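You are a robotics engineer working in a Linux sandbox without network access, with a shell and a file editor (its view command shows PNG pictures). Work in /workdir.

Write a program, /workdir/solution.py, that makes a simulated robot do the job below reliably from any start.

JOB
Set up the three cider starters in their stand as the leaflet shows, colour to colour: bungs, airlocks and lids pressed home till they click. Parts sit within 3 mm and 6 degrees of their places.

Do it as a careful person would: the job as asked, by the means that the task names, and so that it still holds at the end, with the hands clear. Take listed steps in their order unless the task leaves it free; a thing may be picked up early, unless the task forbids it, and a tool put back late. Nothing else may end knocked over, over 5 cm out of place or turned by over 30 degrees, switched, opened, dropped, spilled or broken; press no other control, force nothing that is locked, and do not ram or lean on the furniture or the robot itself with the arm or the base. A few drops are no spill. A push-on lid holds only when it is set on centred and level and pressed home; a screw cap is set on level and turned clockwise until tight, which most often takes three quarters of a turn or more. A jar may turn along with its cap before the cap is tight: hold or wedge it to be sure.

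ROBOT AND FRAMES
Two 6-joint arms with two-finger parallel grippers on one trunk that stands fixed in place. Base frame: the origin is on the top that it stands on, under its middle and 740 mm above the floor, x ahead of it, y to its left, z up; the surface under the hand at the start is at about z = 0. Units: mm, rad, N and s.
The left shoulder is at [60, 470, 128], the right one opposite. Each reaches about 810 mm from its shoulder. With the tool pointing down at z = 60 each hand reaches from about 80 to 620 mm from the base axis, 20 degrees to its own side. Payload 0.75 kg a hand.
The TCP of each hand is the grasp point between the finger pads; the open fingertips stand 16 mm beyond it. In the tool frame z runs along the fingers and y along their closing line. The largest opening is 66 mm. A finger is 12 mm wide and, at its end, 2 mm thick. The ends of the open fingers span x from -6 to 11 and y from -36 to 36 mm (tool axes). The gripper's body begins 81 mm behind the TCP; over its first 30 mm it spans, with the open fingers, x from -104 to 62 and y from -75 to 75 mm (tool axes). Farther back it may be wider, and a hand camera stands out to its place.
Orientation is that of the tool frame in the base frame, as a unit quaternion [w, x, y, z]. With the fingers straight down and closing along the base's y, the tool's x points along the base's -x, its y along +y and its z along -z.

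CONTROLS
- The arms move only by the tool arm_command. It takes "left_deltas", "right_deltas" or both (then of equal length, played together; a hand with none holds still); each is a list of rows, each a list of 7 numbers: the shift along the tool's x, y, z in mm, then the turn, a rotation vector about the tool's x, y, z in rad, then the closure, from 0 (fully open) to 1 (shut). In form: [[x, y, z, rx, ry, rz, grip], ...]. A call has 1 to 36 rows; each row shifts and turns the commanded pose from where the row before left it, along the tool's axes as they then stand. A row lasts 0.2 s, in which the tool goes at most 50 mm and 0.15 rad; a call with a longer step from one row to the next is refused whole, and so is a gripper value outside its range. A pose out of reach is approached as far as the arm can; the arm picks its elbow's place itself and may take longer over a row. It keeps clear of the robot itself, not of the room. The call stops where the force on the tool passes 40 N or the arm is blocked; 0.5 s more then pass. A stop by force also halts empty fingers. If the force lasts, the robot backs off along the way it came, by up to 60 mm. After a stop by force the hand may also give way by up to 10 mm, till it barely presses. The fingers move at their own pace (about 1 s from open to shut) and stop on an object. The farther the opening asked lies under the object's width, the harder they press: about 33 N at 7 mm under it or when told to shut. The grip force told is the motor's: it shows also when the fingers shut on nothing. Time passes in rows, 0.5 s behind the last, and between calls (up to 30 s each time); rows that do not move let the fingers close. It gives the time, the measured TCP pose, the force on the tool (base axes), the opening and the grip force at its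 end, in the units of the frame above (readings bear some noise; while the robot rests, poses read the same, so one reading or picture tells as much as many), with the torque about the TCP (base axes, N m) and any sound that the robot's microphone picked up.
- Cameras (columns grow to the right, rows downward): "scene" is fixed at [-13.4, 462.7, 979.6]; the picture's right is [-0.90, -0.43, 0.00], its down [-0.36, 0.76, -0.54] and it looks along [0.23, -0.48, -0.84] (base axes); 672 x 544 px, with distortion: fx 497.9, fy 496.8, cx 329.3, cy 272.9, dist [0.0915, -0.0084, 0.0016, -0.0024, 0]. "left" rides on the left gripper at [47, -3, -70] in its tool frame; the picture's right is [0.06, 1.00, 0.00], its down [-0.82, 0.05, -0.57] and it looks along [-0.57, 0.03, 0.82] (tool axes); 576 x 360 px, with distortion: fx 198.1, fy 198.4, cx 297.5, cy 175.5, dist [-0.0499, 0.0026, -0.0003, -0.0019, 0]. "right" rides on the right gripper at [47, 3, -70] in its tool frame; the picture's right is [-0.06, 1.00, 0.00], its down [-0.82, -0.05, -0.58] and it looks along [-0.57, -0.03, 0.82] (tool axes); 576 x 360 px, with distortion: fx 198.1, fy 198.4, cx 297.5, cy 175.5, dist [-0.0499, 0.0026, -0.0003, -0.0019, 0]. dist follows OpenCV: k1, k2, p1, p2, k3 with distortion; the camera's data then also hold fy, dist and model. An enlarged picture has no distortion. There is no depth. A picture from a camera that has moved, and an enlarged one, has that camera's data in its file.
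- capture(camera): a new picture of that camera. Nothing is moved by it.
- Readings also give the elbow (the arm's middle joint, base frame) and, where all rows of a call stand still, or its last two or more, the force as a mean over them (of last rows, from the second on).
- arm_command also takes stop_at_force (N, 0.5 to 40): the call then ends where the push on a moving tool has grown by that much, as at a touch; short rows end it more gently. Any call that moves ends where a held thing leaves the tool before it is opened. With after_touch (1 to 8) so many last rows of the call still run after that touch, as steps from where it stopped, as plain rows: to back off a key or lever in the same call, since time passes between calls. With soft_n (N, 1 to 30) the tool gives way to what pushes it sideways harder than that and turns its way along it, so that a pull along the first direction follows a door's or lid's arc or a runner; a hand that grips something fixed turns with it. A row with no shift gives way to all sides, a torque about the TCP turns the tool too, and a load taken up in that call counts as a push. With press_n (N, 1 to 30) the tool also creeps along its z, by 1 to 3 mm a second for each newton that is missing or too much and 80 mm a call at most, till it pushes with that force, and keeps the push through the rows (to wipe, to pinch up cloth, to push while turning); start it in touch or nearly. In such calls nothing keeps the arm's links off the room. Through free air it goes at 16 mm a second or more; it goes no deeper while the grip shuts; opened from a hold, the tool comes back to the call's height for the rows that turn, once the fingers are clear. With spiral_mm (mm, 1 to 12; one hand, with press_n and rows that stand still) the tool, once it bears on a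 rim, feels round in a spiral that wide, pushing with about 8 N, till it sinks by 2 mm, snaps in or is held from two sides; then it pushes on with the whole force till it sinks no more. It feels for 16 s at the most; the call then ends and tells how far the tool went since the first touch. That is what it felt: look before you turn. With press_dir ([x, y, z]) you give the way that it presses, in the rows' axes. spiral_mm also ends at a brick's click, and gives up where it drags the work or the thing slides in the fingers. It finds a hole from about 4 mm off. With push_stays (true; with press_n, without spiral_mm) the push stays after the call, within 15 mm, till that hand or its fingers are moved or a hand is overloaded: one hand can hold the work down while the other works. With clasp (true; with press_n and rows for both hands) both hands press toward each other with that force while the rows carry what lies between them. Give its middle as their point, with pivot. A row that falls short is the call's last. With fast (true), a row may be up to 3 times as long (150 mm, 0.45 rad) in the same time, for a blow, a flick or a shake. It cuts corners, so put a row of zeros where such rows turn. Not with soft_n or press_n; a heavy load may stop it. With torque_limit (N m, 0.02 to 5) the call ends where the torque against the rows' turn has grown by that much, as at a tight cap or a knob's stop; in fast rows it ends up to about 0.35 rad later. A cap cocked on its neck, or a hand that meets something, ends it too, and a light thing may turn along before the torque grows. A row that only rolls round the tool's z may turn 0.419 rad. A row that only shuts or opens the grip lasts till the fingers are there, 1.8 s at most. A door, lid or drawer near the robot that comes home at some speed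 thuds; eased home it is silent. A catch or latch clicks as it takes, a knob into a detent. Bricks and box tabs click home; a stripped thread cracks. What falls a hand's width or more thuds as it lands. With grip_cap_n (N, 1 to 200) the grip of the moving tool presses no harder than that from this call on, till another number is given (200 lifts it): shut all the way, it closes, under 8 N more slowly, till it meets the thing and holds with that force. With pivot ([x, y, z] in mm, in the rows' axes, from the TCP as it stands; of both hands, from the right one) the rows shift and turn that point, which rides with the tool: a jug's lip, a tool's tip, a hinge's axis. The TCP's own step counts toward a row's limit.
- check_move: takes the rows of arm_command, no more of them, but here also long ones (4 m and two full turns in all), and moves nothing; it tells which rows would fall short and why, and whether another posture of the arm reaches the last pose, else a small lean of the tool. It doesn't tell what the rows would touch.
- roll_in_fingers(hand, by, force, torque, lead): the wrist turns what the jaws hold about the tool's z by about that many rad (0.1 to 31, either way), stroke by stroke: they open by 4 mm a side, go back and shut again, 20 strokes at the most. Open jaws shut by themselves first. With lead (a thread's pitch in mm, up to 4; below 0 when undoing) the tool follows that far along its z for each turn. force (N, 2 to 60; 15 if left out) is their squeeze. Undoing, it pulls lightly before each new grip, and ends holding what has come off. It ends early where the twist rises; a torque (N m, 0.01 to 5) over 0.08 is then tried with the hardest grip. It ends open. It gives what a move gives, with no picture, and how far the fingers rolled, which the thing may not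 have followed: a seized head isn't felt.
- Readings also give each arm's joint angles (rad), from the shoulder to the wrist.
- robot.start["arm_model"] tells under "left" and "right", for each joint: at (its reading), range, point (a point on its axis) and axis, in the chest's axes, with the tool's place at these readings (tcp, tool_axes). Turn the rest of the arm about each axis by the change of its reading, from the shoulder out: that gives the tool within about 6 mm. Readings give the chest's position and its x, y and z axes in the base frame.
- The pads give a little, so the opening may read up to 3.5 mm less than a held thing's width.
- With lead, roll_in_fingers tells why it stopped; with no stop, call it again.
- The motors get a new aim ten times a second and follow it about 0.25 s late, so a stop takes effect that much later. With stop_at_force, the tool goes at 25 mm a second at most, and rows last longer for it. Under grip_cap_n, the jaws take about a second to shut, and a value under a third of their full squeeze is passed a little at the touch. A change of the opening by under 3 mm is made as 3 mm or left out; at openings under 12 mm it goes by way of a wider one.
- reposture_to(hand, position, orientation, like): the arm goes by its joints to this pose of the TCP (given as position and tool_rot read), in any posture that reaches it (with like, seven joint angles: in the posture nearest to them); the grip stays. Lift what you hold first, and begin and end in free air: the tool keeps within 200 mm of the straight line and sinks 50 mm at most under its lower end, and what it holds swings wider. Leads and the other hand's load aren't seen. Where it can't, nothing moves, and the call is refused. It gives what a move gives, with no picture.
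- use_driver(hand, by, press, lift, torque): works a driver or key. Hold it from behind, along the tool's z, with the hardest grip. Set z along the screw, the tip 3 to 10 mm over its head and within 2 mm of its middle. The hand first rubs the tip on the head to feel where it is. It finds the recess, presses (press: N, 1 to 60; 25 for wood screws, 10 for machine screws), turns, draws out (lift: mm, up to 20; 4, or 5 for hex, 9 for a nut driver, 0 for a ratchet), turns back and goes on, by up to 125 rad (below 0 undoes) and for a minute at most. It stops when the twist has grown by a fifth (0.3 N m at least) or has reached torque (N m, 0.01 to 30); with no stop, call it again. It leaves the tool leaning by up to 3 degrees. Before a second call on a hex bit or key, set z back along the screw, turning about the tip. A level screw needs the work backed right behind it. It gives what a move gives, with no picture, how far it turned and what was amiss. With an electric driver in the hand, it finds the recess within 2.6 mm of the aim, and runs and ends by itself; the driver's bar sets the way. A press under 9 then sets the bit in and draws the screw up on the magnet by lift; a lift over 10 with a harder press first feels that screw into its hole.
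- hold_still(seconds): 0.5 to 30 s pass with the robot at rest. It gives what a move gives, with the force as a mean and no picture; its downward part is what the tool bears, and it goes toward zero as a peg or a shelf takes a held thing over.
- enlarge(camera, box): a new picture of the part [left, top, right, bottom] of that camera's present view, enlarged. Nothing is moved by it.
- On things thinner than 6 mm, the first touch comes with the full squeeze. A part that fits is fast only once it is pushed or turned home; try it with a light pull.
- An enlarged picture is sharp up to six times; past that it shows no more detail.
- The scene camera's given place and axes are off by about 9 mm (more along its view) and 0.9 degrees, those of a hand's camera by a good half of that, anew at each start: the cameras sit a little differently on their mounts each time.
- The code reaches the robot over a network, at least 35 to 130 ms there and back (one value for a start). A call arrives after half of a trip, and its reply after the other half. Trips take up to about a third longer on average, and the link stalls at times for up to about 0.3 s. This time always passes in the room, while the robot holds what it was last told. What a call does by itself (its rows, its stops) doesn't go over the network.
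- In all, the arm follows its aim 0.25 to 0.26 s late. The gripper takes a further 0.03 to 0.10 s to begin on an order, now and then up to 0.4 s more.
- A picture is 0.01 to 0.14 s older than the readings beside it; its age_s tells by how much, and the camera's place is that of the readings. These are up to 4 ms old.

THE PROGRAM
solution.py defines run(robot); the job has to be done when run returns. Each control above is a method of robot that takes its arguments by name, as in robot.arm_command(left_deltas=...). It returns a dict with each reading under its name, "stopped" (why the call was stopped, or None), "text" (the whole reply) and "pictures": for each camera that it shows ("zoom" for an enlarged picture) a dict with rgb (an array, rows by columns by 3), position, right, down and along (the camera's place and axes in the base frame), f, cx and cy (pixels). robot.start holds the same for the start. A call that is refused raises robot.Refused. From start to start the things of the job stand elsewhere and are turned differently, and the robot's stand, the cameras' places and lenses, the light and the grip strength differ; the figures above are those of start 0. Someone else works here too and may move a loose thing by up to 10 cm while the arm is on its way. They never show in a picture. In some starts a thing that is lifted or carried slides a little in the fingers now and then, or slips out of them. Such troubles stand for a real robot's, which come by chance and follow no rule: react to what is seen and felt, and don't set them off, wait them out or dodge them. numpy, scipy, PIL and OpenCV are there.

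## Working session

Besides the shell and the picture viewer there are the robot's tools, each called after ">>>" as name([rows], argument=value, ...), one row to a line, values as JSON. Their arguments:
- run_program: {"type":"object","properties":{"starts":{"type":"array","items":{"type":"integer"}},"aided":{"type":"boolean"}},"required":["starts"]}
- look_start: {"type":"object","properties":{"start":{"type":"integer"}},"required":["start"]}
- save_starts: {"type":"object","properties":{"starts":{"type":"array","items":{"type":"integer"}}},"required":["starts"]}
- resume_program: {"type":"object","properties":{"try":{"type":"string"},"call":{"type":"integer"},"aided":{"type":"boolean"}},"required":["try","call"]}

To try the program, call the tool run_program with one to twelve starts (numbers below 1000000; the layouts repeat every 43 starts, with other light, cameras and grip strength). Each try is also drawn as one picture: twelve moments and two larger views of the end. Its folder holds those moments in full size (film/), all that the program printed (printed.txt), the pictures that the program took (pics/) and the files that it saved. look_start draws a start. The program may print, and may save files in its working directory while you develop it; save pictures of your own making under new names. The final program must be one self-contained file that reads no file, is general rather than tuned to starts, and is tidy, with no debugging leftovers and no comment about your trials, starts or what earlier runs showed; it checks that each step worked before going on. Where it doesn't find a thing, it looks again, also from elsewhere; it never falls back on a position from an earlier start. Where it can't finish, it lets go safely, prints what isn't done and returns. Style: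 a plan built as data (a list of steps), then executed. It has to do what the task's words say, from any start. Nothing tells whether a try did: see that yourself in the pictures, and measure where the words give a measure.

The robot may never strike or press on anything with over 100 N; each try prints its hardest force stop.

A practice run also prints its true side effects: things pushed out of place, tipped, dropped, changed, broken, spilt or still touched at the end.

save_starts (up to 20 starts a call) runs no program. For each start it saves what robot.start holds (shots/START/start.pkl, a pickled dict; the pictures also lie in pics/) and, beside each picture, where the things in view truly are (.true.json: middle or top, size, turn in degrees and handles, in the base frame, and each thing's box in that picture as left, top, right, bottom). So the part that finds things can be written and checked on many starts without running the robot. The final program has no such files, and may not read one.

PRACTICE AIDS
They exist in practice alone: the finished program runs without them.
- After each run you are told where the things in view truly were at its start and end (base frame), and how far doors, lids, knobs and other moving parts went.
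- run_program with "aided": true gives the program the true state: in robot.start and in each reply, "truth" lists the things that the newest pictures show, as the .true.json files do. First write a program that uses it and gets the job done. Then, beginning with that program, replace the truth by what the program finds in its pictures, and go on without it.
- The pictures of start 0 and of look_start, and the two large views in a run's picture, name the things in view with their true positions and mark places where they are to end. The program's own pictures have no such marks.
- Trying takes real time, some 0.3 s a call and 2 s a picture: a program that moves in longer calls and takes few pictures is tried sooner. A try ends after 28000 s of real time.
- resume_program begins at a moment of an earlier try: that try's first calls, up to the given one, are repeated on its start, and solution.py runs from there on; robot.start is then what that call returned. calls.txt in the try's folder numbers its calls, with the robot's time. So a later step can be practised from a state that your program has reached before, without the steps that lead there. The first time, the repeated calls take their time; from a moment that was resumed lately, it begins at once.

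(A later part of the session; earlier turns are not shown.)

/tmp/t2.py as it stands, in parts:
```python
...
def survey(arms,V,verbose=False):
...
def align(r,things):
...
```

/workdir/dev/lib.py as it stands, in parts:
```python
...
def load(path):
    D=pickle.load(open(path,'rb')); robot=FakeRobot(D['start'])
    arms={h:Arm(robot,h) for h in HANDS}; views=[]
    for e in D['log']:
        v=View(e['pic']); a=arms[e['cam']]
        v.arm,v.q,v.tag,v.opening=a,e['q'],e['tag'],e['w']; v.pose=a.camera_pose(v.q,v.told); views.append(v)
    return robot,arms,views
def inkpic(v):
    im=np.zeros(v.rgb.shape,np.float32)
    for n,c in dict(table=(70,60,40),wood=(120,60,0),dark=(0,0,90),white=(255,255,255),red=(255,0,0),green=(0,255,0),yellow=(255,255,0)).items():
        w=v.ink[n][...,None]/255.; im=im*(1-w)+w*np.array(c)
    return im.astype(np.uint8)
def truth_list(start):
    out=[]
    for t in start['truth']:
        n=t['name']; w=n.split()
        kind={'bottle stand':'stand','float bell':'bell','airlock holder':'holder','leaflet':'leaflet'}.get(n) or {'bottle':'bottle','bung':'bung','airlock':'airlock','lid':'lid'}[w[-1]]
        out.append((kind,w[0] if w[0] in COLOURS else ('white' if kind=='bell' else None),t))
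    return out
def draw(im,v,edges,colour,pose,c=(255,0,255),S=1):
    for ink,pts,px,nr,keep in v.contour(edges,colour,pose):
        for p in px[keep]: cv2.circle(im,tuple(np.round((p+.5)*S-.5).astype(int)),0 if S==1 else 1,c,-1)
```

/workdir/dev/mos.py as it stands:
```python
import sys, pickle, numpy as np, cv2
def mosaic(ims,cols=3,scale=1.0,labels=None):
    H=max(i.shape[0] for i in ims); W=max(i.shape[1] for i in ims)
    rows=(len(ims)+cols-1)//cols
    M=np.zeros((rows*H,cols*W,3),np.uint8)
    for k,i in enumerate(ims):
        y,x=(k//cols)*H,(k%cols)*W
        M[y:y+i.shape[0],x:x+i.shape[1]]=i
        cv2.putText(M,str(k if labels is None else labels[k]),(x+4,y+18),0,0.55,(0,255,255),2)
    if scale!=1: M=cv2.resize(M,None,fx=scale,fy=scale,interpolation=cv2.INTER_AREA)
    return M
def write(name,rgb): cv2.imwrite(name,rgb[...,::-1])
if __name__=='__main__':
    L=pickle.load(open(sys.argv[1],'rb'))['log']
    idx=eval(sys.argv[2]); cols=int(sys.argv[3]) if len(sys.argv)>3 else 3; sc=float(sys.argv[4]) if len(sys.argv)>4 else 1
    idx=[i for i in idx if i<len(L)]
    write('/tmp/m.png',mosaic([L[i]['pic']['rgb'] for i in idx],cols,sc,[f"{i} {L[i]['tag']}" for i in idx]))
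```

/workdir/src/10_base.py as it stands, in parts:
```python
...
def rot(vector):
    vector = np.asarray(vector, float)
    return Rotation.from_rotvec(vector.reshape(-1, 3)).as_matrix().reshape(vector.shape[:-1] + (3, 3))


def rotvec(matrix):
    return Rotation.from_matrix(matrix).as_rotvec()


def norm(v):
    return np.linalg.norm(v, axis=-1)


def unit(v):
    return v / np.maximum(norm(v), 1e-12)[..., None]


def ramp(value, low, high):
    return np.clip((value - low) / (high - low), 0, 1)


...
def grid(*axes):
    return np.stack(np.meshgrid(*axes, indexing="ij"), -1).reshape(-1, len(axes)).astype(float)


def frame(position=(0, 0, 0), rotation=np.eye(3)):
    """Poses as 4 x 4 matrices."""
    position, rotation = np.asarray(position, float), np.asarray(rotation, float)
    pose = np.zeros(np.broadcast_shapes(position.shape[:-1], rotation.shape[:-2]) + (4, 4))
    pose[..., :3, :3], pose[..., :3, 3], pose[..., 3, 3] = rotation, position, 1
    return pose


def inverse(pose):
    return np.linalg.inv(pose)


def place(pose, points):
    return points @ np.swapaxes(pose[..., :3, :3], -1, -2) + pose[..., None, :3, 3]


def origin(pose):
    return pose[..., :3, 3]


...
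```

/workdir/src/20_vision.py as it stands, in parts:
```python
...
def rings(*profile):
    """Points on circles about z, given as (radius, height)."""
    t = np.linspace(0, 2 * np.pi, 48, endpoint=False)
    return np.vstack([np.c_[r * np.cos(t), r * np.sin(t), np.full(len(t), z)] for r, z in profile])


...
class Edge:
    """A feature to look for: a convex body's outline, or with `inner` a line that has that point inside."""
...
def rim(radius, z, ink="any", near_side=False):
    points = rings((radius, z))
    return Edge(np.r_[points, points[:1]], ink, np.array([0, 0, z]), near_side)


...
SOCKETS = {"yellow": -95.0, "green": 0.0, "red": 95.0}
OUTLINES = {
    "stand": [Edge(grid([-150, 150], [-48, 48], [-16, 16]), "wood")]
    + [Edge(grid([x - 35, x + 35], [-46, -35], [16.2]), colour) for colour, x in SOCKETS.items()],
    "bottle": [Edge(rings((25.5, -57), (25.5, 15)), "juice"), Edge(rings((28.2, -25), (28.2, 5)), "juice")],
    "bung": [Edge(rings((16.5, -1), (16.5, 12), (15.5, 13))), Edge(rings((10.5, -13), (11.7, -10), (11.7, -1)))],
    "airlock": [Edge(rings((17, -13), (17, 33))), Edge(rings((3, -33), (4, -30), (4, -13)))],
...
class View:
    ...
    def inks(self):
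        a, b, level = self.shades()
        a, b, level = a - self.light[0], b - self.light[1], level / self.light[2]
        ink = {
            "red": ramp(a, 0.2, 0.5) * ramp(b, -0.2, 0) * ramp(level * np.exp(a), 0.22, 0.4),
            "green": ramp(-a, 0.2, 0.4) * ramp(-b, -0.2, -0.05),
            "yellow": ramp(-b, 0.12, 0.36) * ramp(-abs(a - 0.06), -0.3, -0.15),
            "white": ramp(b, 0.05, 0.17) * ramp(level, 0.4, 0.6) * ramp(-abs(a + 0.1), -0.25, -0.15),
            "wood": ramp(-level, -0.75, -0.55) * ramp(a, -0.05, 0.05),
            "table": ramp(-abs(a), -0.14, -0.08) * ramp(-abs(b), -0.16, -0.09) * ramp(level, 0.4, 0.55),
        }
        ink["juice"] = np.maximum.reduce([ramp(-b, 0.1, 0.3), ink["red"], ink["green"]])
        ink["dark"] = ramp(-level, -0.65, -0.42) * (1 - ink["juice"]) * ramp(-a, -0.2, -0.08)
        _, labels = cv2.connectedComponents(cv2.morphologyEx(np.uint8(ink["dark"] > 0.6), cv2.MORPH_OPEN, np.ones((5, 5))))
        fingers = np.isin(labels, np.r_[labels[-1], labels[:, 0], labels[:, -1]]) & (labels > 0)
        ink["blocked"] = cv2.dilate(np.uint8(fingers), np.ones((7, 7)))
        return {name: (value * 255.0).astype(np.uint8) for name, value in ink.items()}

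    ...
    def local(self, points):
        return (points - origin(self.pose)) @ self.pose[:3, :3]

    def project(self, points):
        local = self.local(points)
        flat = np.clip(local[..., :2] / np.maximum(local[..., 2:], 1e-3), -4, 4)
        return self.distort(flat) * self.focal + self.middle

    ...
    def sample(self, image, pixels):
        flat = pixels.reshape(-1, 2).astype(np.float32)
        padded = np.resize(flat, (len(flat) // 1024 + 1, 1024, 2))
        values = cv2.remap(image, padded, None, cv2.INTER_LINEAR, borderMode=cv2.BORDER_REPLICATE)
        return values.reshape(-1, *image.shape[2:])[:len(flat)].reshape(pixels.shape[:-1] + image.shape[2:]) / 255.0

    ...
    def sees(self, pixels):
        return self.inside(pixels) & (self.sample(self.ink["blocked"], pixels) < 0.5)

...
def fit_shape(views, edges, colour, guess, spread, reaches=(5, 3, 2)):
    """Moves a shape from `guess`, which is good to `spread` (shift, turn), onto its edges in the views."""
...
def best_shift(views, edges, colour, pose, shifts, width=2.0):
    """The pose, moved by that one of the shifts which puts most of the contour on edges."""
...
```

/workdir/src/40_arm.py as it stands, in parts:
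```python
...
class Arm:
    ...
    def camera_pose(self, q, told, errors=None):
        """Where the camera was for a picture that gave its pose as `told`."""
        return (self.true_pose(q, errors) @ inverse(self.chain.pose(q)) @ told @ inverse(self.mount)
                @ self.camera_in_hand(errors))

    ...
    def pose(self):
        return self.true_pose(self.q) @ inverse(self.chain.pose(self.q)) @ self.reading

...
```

```bash
cd /workdir && cp /tmp/t2.py dev/t2.py && cat > /tmp/t3.py <<'EOF'
__name__='x'
exec(open('/workdir/dev/t2.py').read())
out=[]
for st in range(12):
    r,arms,V=load(f'runs/010_start{st}/log.pkl')
    things,S=survey(arms,V); G,e,N=align(r,things)
    pickle.dump(dict(errors={h:a.errors for h,a in arms.items()},G=G),open(f'runs/010_start{st}/cal.pkl','wb'))
EOF
python3 /tmp/t3.py; cat >> dev/lib.py <<'EOF'
def load_cal(path):
    r,arms,V=load(path+'/log.pkl'); C=pickle.load(open(path+'/cal.pkl','rb'))
    for h,a in arms.items(): a.errors=C['errors'][h]
    for v in V: v.pose=v.arm.camera_pose(v.q,v.told)
    return r,arms,V,C['G']
EOF
cat > /tmp/t4.py <<'EOF'
exec(open('/workdir/dev/lib.py').read())
out=[]
xs=np.arange(900,-250,-3.);ys=np.arange(900,-900,-3.)
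P=grid(xs,ys,[0])
for st in range(12):
    r,arms,V,G=load_cal(f'runs/010_start{st}')
    acc=np.zeros((len(P),3));W=np.zeros(len(P))+1e-9
    for v in V:
        px=v.project(P); l=v.local(P); w=v.sees(px)*(l[:,2]>0)*(v.pose[2,3]/norm(l))**6*(.05+v.sample(v.ink['table'],px))
        acc+=v.sample(v.rgb,px)*w[:,None]*170/v.light[2]; W+=w
    im=np.clip(acc/W[:,None]*255,0,255).astype(np.uint8).reshape(len(xs),len(ys),3)
    for x in range(-200,900,200): im[int((900-x)/3),::4]=(0,255,255)
    for y in range(-800,900,200): im[::4,int((900-y)/3)]=(0,255,255)
    out.append(im)
write('/tmp/m.png',mosaic(out,3,1))
EOF
python3 /tmp/t4.py
```

```text
(no output)
```

View /tmp/m.png

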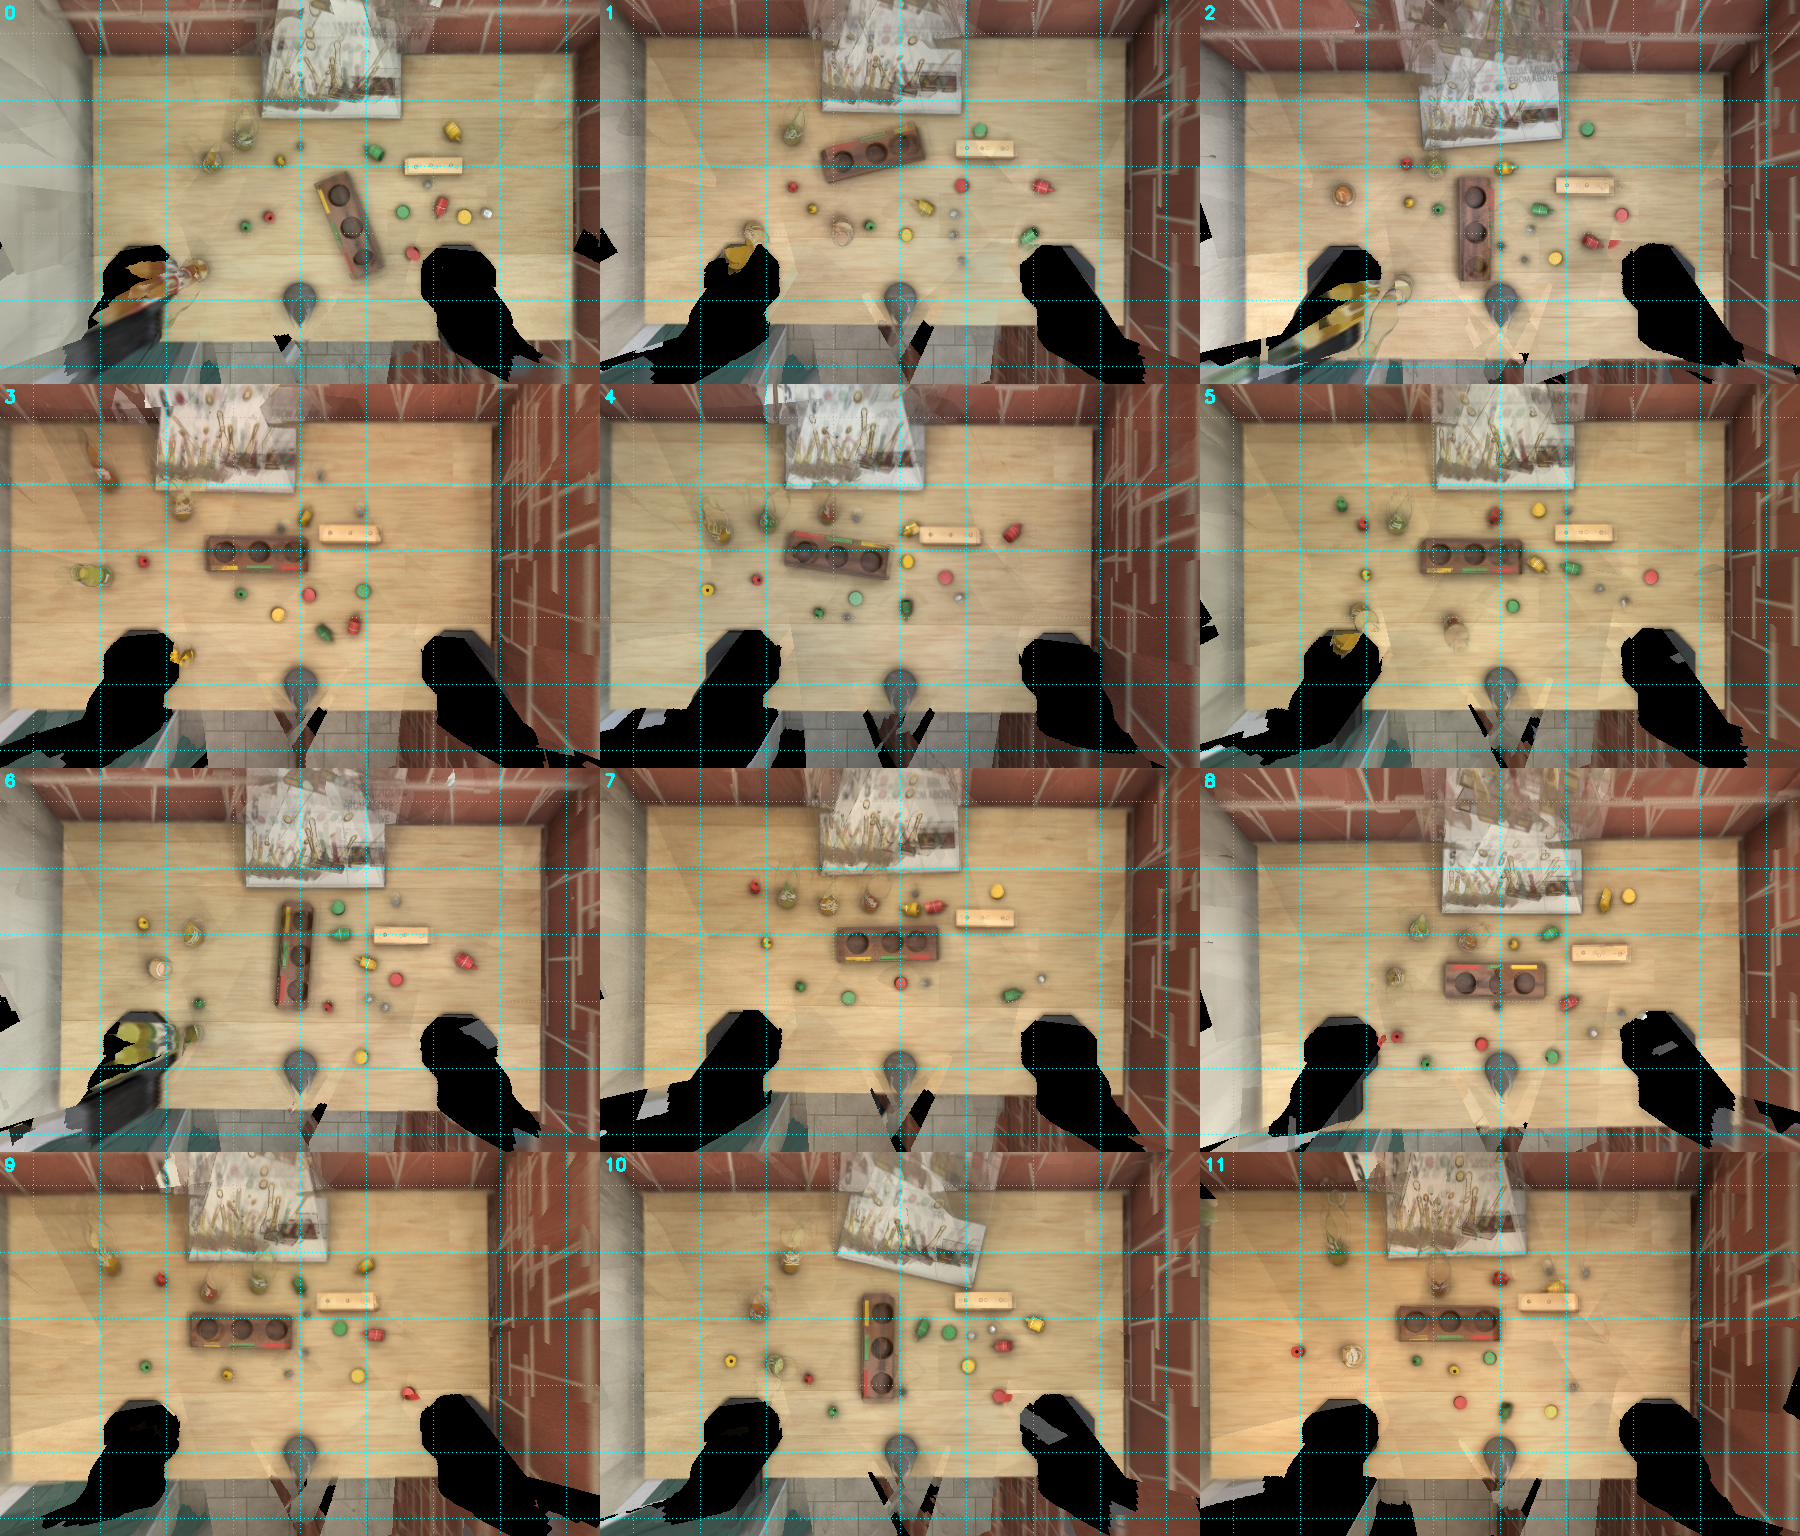

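```bash
cd /workdir
cat > /tmp/t5.py <<'EOF'
exec(open('/workdir/dev/lib.py').read())
rows=[]
for st in (0,1,3,5,7,10):
    r,arms,V,G=load_cal(f'runs/010_start{st}')
    for k,c,t in truth_list(r.start):
        if k!='bottle': continue
        p=place(inverse(G),np.array([t['centre']]))[0]; L=[]
        for v in V:
            l=v.local(p); px=v.project(p)
            if l[2]>50 and v.sees(px[None])[0] and norm(l)<600:
                h=75*v.focal[0]/l[2]
                M=np.array([[h/50,0,px[0]-h],[0,h/50,px[1]-h]])
                f=lambda im: cv2.warpAffine(im,M,(100,100),flags=cv2.INTER_LINEAR|cv2.WARP_INVERSE_MAP)
                L.append((norm(l),np.hstack([f(v.rgb),f(inkpic(v))])))
        L.sort(key=lambda x:x[0]); L=[x[1] for x in L][:9]
        rows.append(np.hstack(L+[np.zeros((100,200,3),np.uint8)]*(9-len(L))))
write('/tmp/m.png',np.vstack(rows))
EOF
python3 /tmp/t5.py
```

```text
(no output)
```

View /tmp/m.png

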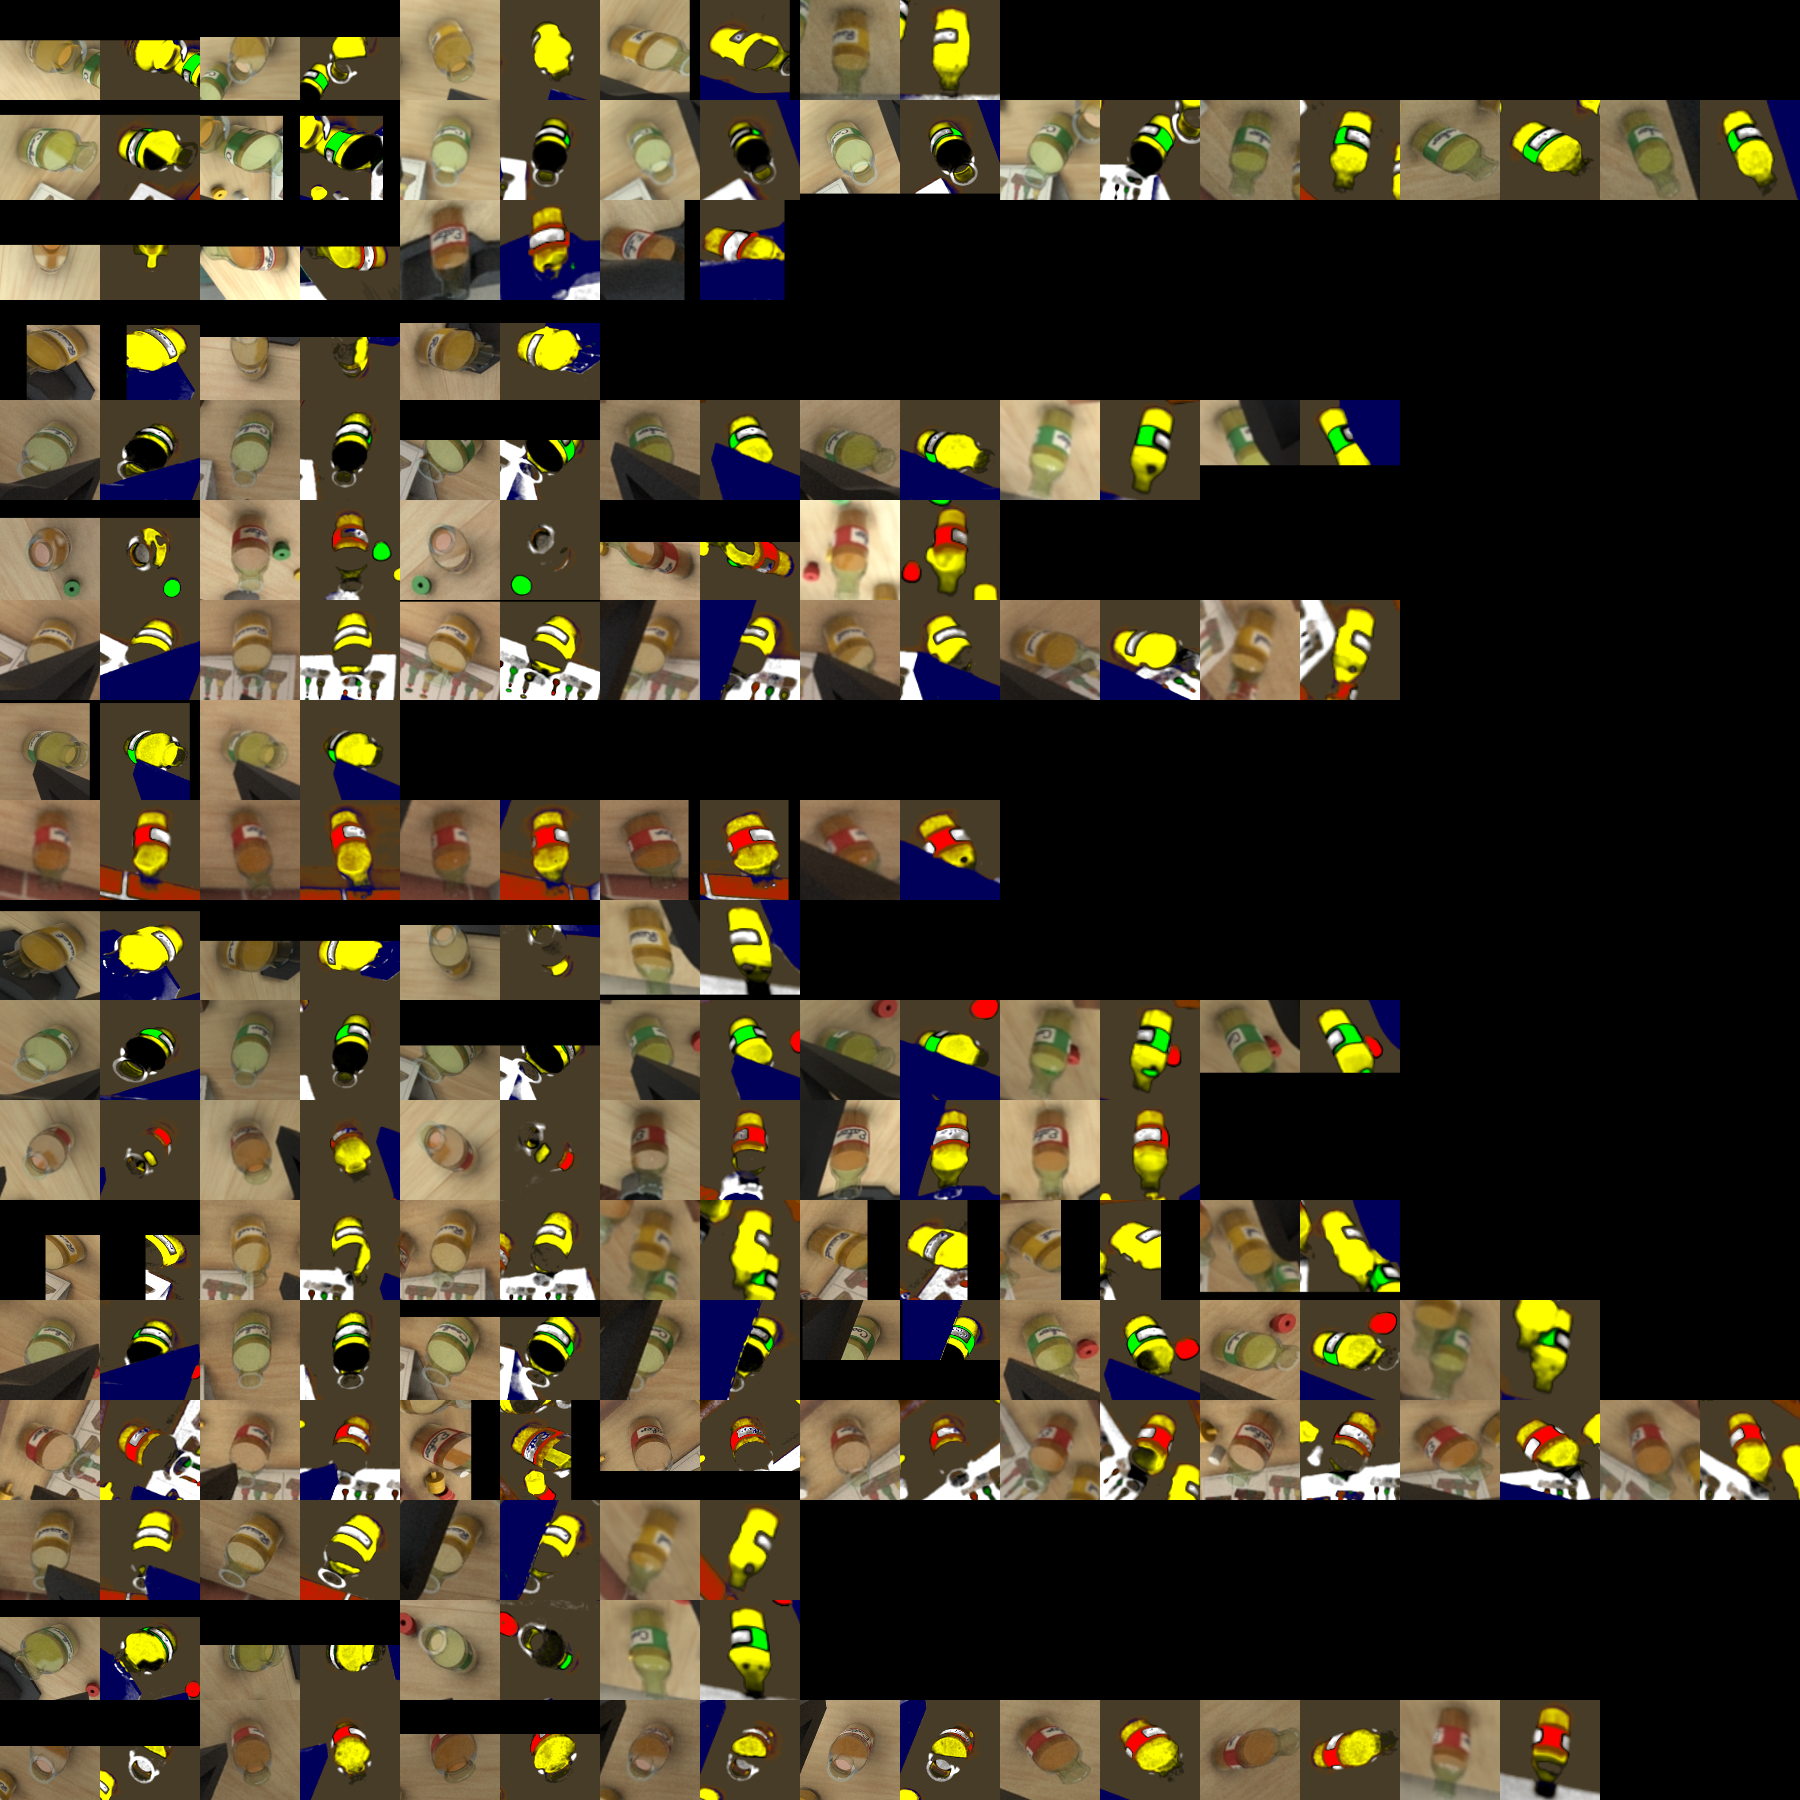

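```bash
cd /workdir && python3 - <<'EOF'
s=open('src/20_vision.py').read()
s=s.replace('''        ink["juice"] = np''','''        ink["level"] = ramp(level / cv2.GaussianBlur(level, (0, 0), 12), 0.6, 1.4)
        ink["juice"] = np''')
s+='''

def top_view(views, inks, z):
    """The inks at height z over the cells of TABLE, as the views that see a cell best show them."""
    points = grid(*TABLE, [z])
    total, weights = np.zeros((len(points), len(inks))), np.full(len(points), 1e-3)
    for view in views:
        local = view.local(points)
        near = np.flatnonzero((local[:, 2] > 0.45 * norm(local)) & (norm(local) < 750))
        pixels = view.project(points[near])
        weight = view.sees(pixels) * (300 / norm(local[near])) ** 4
        total[near] += view.sample(np.dstack([view.ink[name] for name in inks] * 2)[..., :max(len(inks), 2)], pixels)[:, :len(inks)] * weight[:, None]
        weights[near] += weight
    return dict(zip(inks, np.float32(total / weights[:, None]).T.reshape(-1, len(TABLE[0]), len(TABLE[1]))))


def match(views, z, probes, yaws):
    """The score and pose of the best place for a flat pattern of probes (ink, weight, points) at height z."""
    maps = top_view(views, list(dict.fromkeys(ink for ink, _, _ in probes)), z)
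    cell, best = TABLE[0][1] - TABLE[0][0], (-np.inf, None)
    for yaw in yaws:
        score = 0
        for ink, weight, points in probes:
            cells = np.round(points @ rot(yaw * Z)[:2, :2].T / cell).astype(int)
            half = abs(cells).max()
            kernel = np.zeros((2 * half + 1,) * 2, np.float32)
            np.add.at(kernel, tuple((cells + half).T), weight / len(points))
            score = score + cv2.filter2D(maps[ink], -1, kernel, borderType=cv2.BORDER_CONSTANT)
        i, j = np.unravel_index(np.argmax(score), score.shape)
        if score[i, j] > best[0]:
            best = (score[i, j], frame([TABLE[0][i], TABLE[1][j], 0], rot(yaw * Z)))
    return best


def span(low, high, step=4):
    return np.arange(low, high + 0.1, step)


TABLE = (span(-160, 840), span(-900, 900))
PATTERNS = {
    "stand": (32, [(colour, 0.25, grid(span(x - 30, x + 30), [-42, -39])) for colour, x in SOCKETS.items()]
              + [("wood", 0.25, grid(span(-140, 140, 8), [-28, 40])), ("wood", -0.25, grid(span(-140, 140, 8), [-66, 66]))],
              np.radians(span(0, 357, 3))),
    "holder": (26, [("level", 1, grid(span(-80, 80), [-17, -13, 13, 17])), ("level", -0.8, grid(span(-80, 80), [-27, 27])),
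                    ("level", 0.6, grid([-80, -72, -28, 28, 72, 80], span(-12, 12))), ("level", -0.2, grid([-90, 90], span(-16, 16))),
                    ("level", -0.6, grid([-55, 0, 55], [0]))], np.radians(span(0, 175, 5))),
    "leaflet": (0, [("white", 1, grid([6, 14], span(-200, 200, 8))), ("white", -1, grid([-6, -14], span(-200, 200, 8))),
                    ("white", -0.5, grid([6, 14], [-230, -220, 220, 230]))], np.radians(span(-40, 40, 2))),
}


def bottle_votes(views, cells):
    """For upright bottles standing on the cells: how well the views agree, and the band's red and green."""
    votes, weights = np.zeros((len(cells), 3)), np.full(len(cells), 0.7)
    for view in views:
        towards = origin(view.pose) - cells - 40 * Z
        local = -towards @ view.pose[:3, :3]
        near = np.flatnonzero((local[:, 2] > 0.45 * norm(local)) & (norm(local) < 650) & (unit(towards)[:, 2] < 0.92))
        facing = np.arctan2(towards[near, 1], towards[near, 0])[:, None]

        def probe(ink, radius, angles, heights):
            a, z = grid(angles, heights).T
            ring = np.stack([radius * np.cos(facing + a), radius * np.sin(facing + a), z + 0 * facing], -1)
            return view.sample(view.ink[ink], view.project(cells[near, None] + ring))

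        seen = view.sees(view.project(cells[near] + 30 * Z)) & view.sees(view.project(cells[near] + 5 * Z))
        weights[near] += seen
        juicy = seen & (probe("juice", 25, [0], [20])[:, 0] > 0.2)
        near, facing = near[juicy], facing[juicy]
        if len(near):
            red, green, yellow, white = (probe(ink, 28, span(-1.2, 1.2, 0.3), [40, 51, 62]) for ink in ("red", "green", "yellow", "white"))
            band = np.minimum(red + green + yellow + white, 1).mean(1) * (0.3 + 0.7 * ramp((red + green + white).mean(1), 0.02, 0.15))
            juice = probe("yellow", 25, [-0.9, 0, 0.9], [12, 26]).mean(1) - probe("juice", 36, [-1.5, 0, 1.5], [-2]).mean(1) / 2
            score = band * np.maximum(juice, 0) * (1 - probe("juice", 35, [-1.5, 1.5], [25, 50]).mean(1))
            votes[near] += score[:, None] * np.c_[np.ones(len(near)), red.mean(1), green.mean(1)]
    return votes[:, 0] / weights, votes[:, 1:] / (votes[:, :1] + 1e-6)
'''
open('src/20_vision.py','w').write(s)
EOF
cat > /tmp/t6.py <<'EOF'
exec(open('/workdir/dev/lib.py').read())
np.set_printoptions(suppress=True,linewidth=200)
for st in range(12):
    r,arms,V,G=load_cal(f'runs/010_start{st}'); V=[v for v in V if v.tag=='s']; T=truth_list(r.start); t0=time.time(); s=f'{st}: '
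    for k in PATTERNS:
        sc,p=match(V,*PATTERNS[k]); p=G@p
        s+='%s %.2f %s %.0f | '%(k,sc,origin(p)[:2].round(),np.degrees(rotvec(p[:3,:3])[2]))
    t=[t for k,c,t in T if k=='stand'][0]; print(s,'true',t['centre'][:2],t['yaw'],'%.1fs'%(time.time()-t0)); t0=time.time()
    cells=grid(*TABLE,[0]); sc,col=bottle_votes(V,cells); s='    '
    for n in range(5):
        k=np.argmax(sc); p=place(G,cells[k][None])[0]
        d,c=min((norm(np.array(t['centre'][:2])-p[:2]),c) for kk,c,t in T if kk=='bottle')
        s+='%.2f %s %s %.0f | '%(sc[k],col[k].round(2),c if d<30 else '--',d); sc[norm(cells-cells[k])<50]=0
    print(s,'%.1fs'%(time.time()-t0))
EOF
python3 /tmp/t6.py
```

```text
0: stand 0.88 [ 218. -155.] -159 | holder 0.89 [ 389. -399.] 90 | leaflet 0.89 [539. -96.] -0 |  true [218.0, -155.0] -159.0 6.1s
    0.35 [0. 0.] yellow 4 | 0.29 [0.   0.31] green 7 | 0.20 [0.19 0.  ] red 3 | 0.11 [0. 0.] -- 626 | 0.10 [0. 0.] -- 708 |  0.9s
1: stand 0.93 [426.  86.] 105 | holder 0.83 [ 439. -250.] 90 | leaflet 0.93 [554.  27.] 0 |  true [427.0, 84.0] 104.0 5.8s
    0.40 [0. 0.] yellow 3 | 0.25 [0. 0.] -- 65 | 0.19 [0.   0.26] green 4 | 0.09 [0. 0.] -- 339 | 0.08 [0. 0.] -- 252 |  0.8s
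2: stand 0.84 [210.  82.] -0 | holder 0.89 [ 338. -250.] 90 | leaflet 0.92 [466.  26.] 4 |  true [211.0, 81.0] 1.0 5.8s
    0.44 [0. 0.] yellow 6 | 0.26 [0.01 0.39] green 4 | 0.21 [0. 0.] -- 56 | 0.16 [0.27 0.  ] red 3 | 0.11 [0. 0.] -- 200 |  1.0s
3: stand 0.95 [386. 129.] -90 | holder 0.90 [ 438. -151.] 90 | leaflet 0.92 [-162.  212.] 0 |  true [383.0, 128.0] -90.0 5.8s
    0.33 [0. 0.] yellow 7 | 0.29 [0.36 0.  ] red 2 | 0.18 [0.   0.35] green 10 | 0.14 [0. 0.] -- 51 | 0.11 [0. 0.] -- 58 |  1.0s
4: stand 0.96 [380. 190.] 81 | holder 0.89 [ 439. -150.] 90 | leaflet 0.90 [585. 135.] 0 |  true [381.0, 190.0] 82.0 5.7s
    0.37 [0. 0.] yellow 10 | 0.18 [0.   0.29] green 2 | 0.16 [0.24 0.  ] red 4 | 0.09 [0. 0.] -- 248 | 0.09 [0. 0.] -- 62 |  1.0s
5: stand 0.94 [376.  84.] -90 | holder 0.83 [ 439. -252.] 90 | leaflet 0.95 [576. -16.] -0 |  true [375.0, 86.0] -90.0 5.9s
    0.34 [0. 0.] yellow 2 | 0.25 [0.   0.36] green 1 | 0.21 [0. 0.] -- 66 | 0.13 [0.  0.1] -- 321 | 0.10 [0.27 0.  ] red 2 |  0.9s
6: stand 0.84 [334.  19.] 178 | holder 0.86 [ 389. -300.] 91 | leaflet 0.95 [534. -35.] 1 |  true [329.0, 21.0] 177.0 6.0s
    0.35 [0.   0.19] green 8 | 0.33 [0. 0.] yellow 3 | 0.14 [0. 0.] -- 55 | 0.14 [0.26 0.  ] red 2 | 0.12 [0. 0.] -- 55 |  0.9s
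7: stand 0.92 [364.  42.] -86 | holder 0.83 [ 438. -249.] 91 | leaflet 0.81 [580.  32.] 1 |  true [364.0, 39.0] -88.0 5.9s
    0.33 [0. 0.] yellow 2 | 0.23 [0.01 0.  ] -- 125 | 0.20 [0.   0.19] green 4 | 0.17 [0.3 0. ] red 4 | 0.07 [0. 0.] -- 80 |  0.9s
8: stand 0.87 [264.  19.] 89 | holder 0.83 [ 340. -303.] 89 | leaflet 0.90 [459. -40.] -1 |  true [264.0, 14.0] 89.0 6.0s
    0.20 [0.39 0.  ] red 2 | 0.19 [0. 0.] yellow 7 | 0.16 [0.   0.32] green 2 | 0.10 [0. 0.] -- 426 | 0.07 [0. 0.] -- 65 |  1.1s
9: stand 0.93 [361. 171.] -91 | holder 0.84 [ 441. -150.] 89 | leaflet 0.73 [572. 116.] -1 |  true [361.0, 171.0] -92.0 6.1s
    0.49 [0. 0.] yellow 9 | 0.34 [0.   0.33] green 2 | 0.17 [0.23 0.  ] red 3 | 0.09 [0. 0.] -- 186 | 0.08 [0. 0.] -- 321 |  1.1s
10: stand 0.85 [308.  68.] 180 | holder 0.87 [ 438. -248.] 90 | leaflet 0.94 [535.  -9.] -12 |  true [308.0, 69.0] 179.0 6.1s
    0.46 [0. 0.] yellow 4 | 0.15 [0.   0.34] green 3 | 0.14 [0.4 0. ] red 3 | 0.11 [0. 0.] -- 755 | 0.09 [0. 0.] -- 51 |  0.9s
11: stand 0.94 [384. 150.] -90 | holder 0.89 [ 439. -150.] 90 | leaflet 0.86 [588. 125.] -0 |  true [380.0, 150.0] -90.0 6.1s
    0.38 [0.  0.4] green 3 | 0.34 [0. 0.] yellow 5 | 0.19 [0.35 0.  ] red 2 | 0.10 [0. 0.] -- 342 | 0.09 [0. 0.] -- 58 |  1.0s
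```

```bash
cd /workdir && python3 - <<'EOF'
s=open('src/20_vision.py').read()
s=s.replace('''    "bottle": [Edge(rings((25.5, -57), (25.5, 15)), "juice"), Edge(rings((28.2, -25), (28.2, 5)), "juice")],
''','''    "bottle": [Edge(rings((25.5, -57), (25.5, 15)), "any"), Edge(rings((28.2, -25), (28.2, 5)), "any"),
               rim(28.2, -25, near_side=True), rim(28.2, 5, near_side=True), rim(25.5, 15, near_side=True)],
''')
s=s.replace('''("white", -1, grid([-6, -14], span(-200, 200, 8))),
                    ("white", -0.5, grid([6, 14], [-230, -220, 220, 230]))]''','''("white", -1, grid([-6, -14], span(-200, 200, 8))),
                    ("table", 0.5, grid([-14, 14], [-230, -220, 220, 230])), ("table", 0.5, grid([-14], span(-200, 200, 8)))]''')
open('src/20_vision.py','w').write(s)
EOF
cat > /tmp/t6.py <<'EOF'
exec(open('/workdir/dev/lib.py').read())
np.set_printoptions(suppress=True,linewidth=200)
ims=[]
for st in range(12):
    r,arms,V,G=load_cal(f'runs/010_start{st}'); V=[v for v in V if v.tag=='s']; T=truth_list(r.start); t0=time.time(); s=f'{st}: '
    cells=grid(*TABLE,[0]); sc,col=bottle_votes(V,cells)
    for n in range(6):
        k=np.argmax(sc); g=frame(cells[k]+61*Z)
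        W=[v for v in V if norm(v.local(origin(g)))<600 and v.local(origin(g))[2]>0 and v.sees(v.project(origin(g)[None]))[0]]
        g=best_shift(W,OUTLINES['bottle'],None,g,grid(span(-12,12,2),span(-12,12,2),[0]),1.5)
        f=fit_shape(W,OUTLINES['bottle'],None,g,[5,5,.1,.001,.001,.001],(3,2,2))
        p=place(G,origin(f.pose)[None])[0]
        d,c=min((norm(np.array(t['centre'][:2])-p[:2]),c) for kk,c,t in T if kk=='bottle')
        s+='%.2f s%.2f %s %.1f | '%(sc[k],f.support,c if d<30 else '--',d); sc[norm(cells-cells[k])<50]=0
        if d<30:
            v=min(W,key=lambda v:norm(v.local(origin(g)))-200*(unit(origin(v.pose)-origin(g))[2]<.85)); px=v.project(origin(g)); h=75*v.focal[0]/v.local(origin(g))[2]
            im=cv2.resize(v.rgb,None,fx=4,fy=4,interpolation=cv2.INTER_CUBIC); draw(im,v,OUTLINES['bottle'],None,f.pose,S=4)
            ims.append(cv2.resize(cv2.getRectSubPix(im,(int(8*h),int(8*h)),tuple(px*4)),(300,300)))
    print(s,'%.1fs'%(time.time()-t0))
write('/tmp/m.png',mosaic(ims[:30],6))
EOF
python3 /tmp/t6.py
```

```text
0: 0.35 s0.61 yellow 1.0 | 0.29 s0.59 green 0.8 | 0.20 s0.64 red 2.2 | 0.11 s0.38 -- 615.1 | 0.10 s0.36 -- 695.9 | 0.06 s0.22 -- 54.6 |  1.3s
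1: 0.40 s0.56 yellow 1.4 | 0.25 s0.00 -- 68.7 | 0.19 s0.66 green 0.3 | 0.09 s0.34 -- 341.3 | 0.08 s0.38 -- 257.6 | 0.08 s0.60 red 0.6 |  1.2s
2: 0.44 s0.68 yellow 0.9 | 0.26 s0.58 green 0.8 | 0.21 s0.35 -- 47.8 | 0.16 s0.64 red 0.9 | 0.11 s0.33 -- 204.0 | 0.08 s0.34 -- 469.4 |  1.5s
3: 0.33 s0.68 yellow 2.1 | 0.29 s0.62 red 3.0 | 0.18 s0.72 green 1.9 | 0.14 s0.24 -- 51.3 | 0.11 s0.38 -- 69.3 | 0.10 s0.41 -- 365.9 |  1.4s
4: 0.37 s0.59 yellow 2.0 | 0.18 s0.61 green 0.8 | 0.16 s0.56 red 0.4 | 0.09 s0.29 -- 256.5 | 0.09 s0.25 -- 50.5 | 0.07 s0.24 -- 56.0 |  1.6s
5: 0.34 s0.67 yellow 2.0 | 0.25 s0.66 green 1.8 | 0.21 s0.00 -- 72.0 | 0.13 s0.42 -- 309.6 | 0.10 s0.72 red 0.9 | 0.10 s0.30 -- 419.9 |  1.4s
6: 0.35 s0.74 green 6.3 | 0.33 s0.65 yellow 1.4 | 0.14 s0.25 -- 52.5 | 0.14 s0.53 red 1.1 | 0.12 s0.25 -- 48.7 | 0.09 s0.40 -- 526.2 |  1.2s
7: 0.33 s0.60 yellow 1.6 | 0.23 s0.40 -- 124.8 | 0.20 s0.69 green 1.4 | 0.17 s0.64 red 0.5 | 0.07 s0.34 -- 81.1 | 0.06 s0.35 -- 237.3 |  1.6s
8: 0.20 s0.59 red 0.4 | 0.19 s0.63 yellow 1.4 | 0.16 s0.54 green 1.4 | 0.10 s0.38 -- 429.5 | 0.07 s0.26 -- 66.4 | 0.06 s0.17 -- 49.5 |  1.6s
9: 0.49 s0.68 yellow 2.2 | 0.34 s0.57 green 0.8 | 0.17 s0.60 red 0.6 | 0.09 s0.31 -- 174.9 | 0.08 s0.34 -- 323.6 | 0.08 s0.32 -- 62.2 |  1.6s
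10: 0.46 s0.77 yellow 1.6 | 0.15 s0.61 green 0.7 | 0.14 s0.62 red 1.7 | 0.11 s0.34 -- 758.4 | 0.09 s0.26 -- 64.0 | 0.08 s0.28 -- 55.3 |  1.3s
11: 0.38 s0.59 green 4.9 | 0.34 s0.58 yellow 3.1 | 0.19 s0.52 red 0.9 | 0.10 s0.30 -- 351.1 | 0.09 s0.31 -- 49.6 | 0.09 s0.29 -- 123.8 |  1.5s
```

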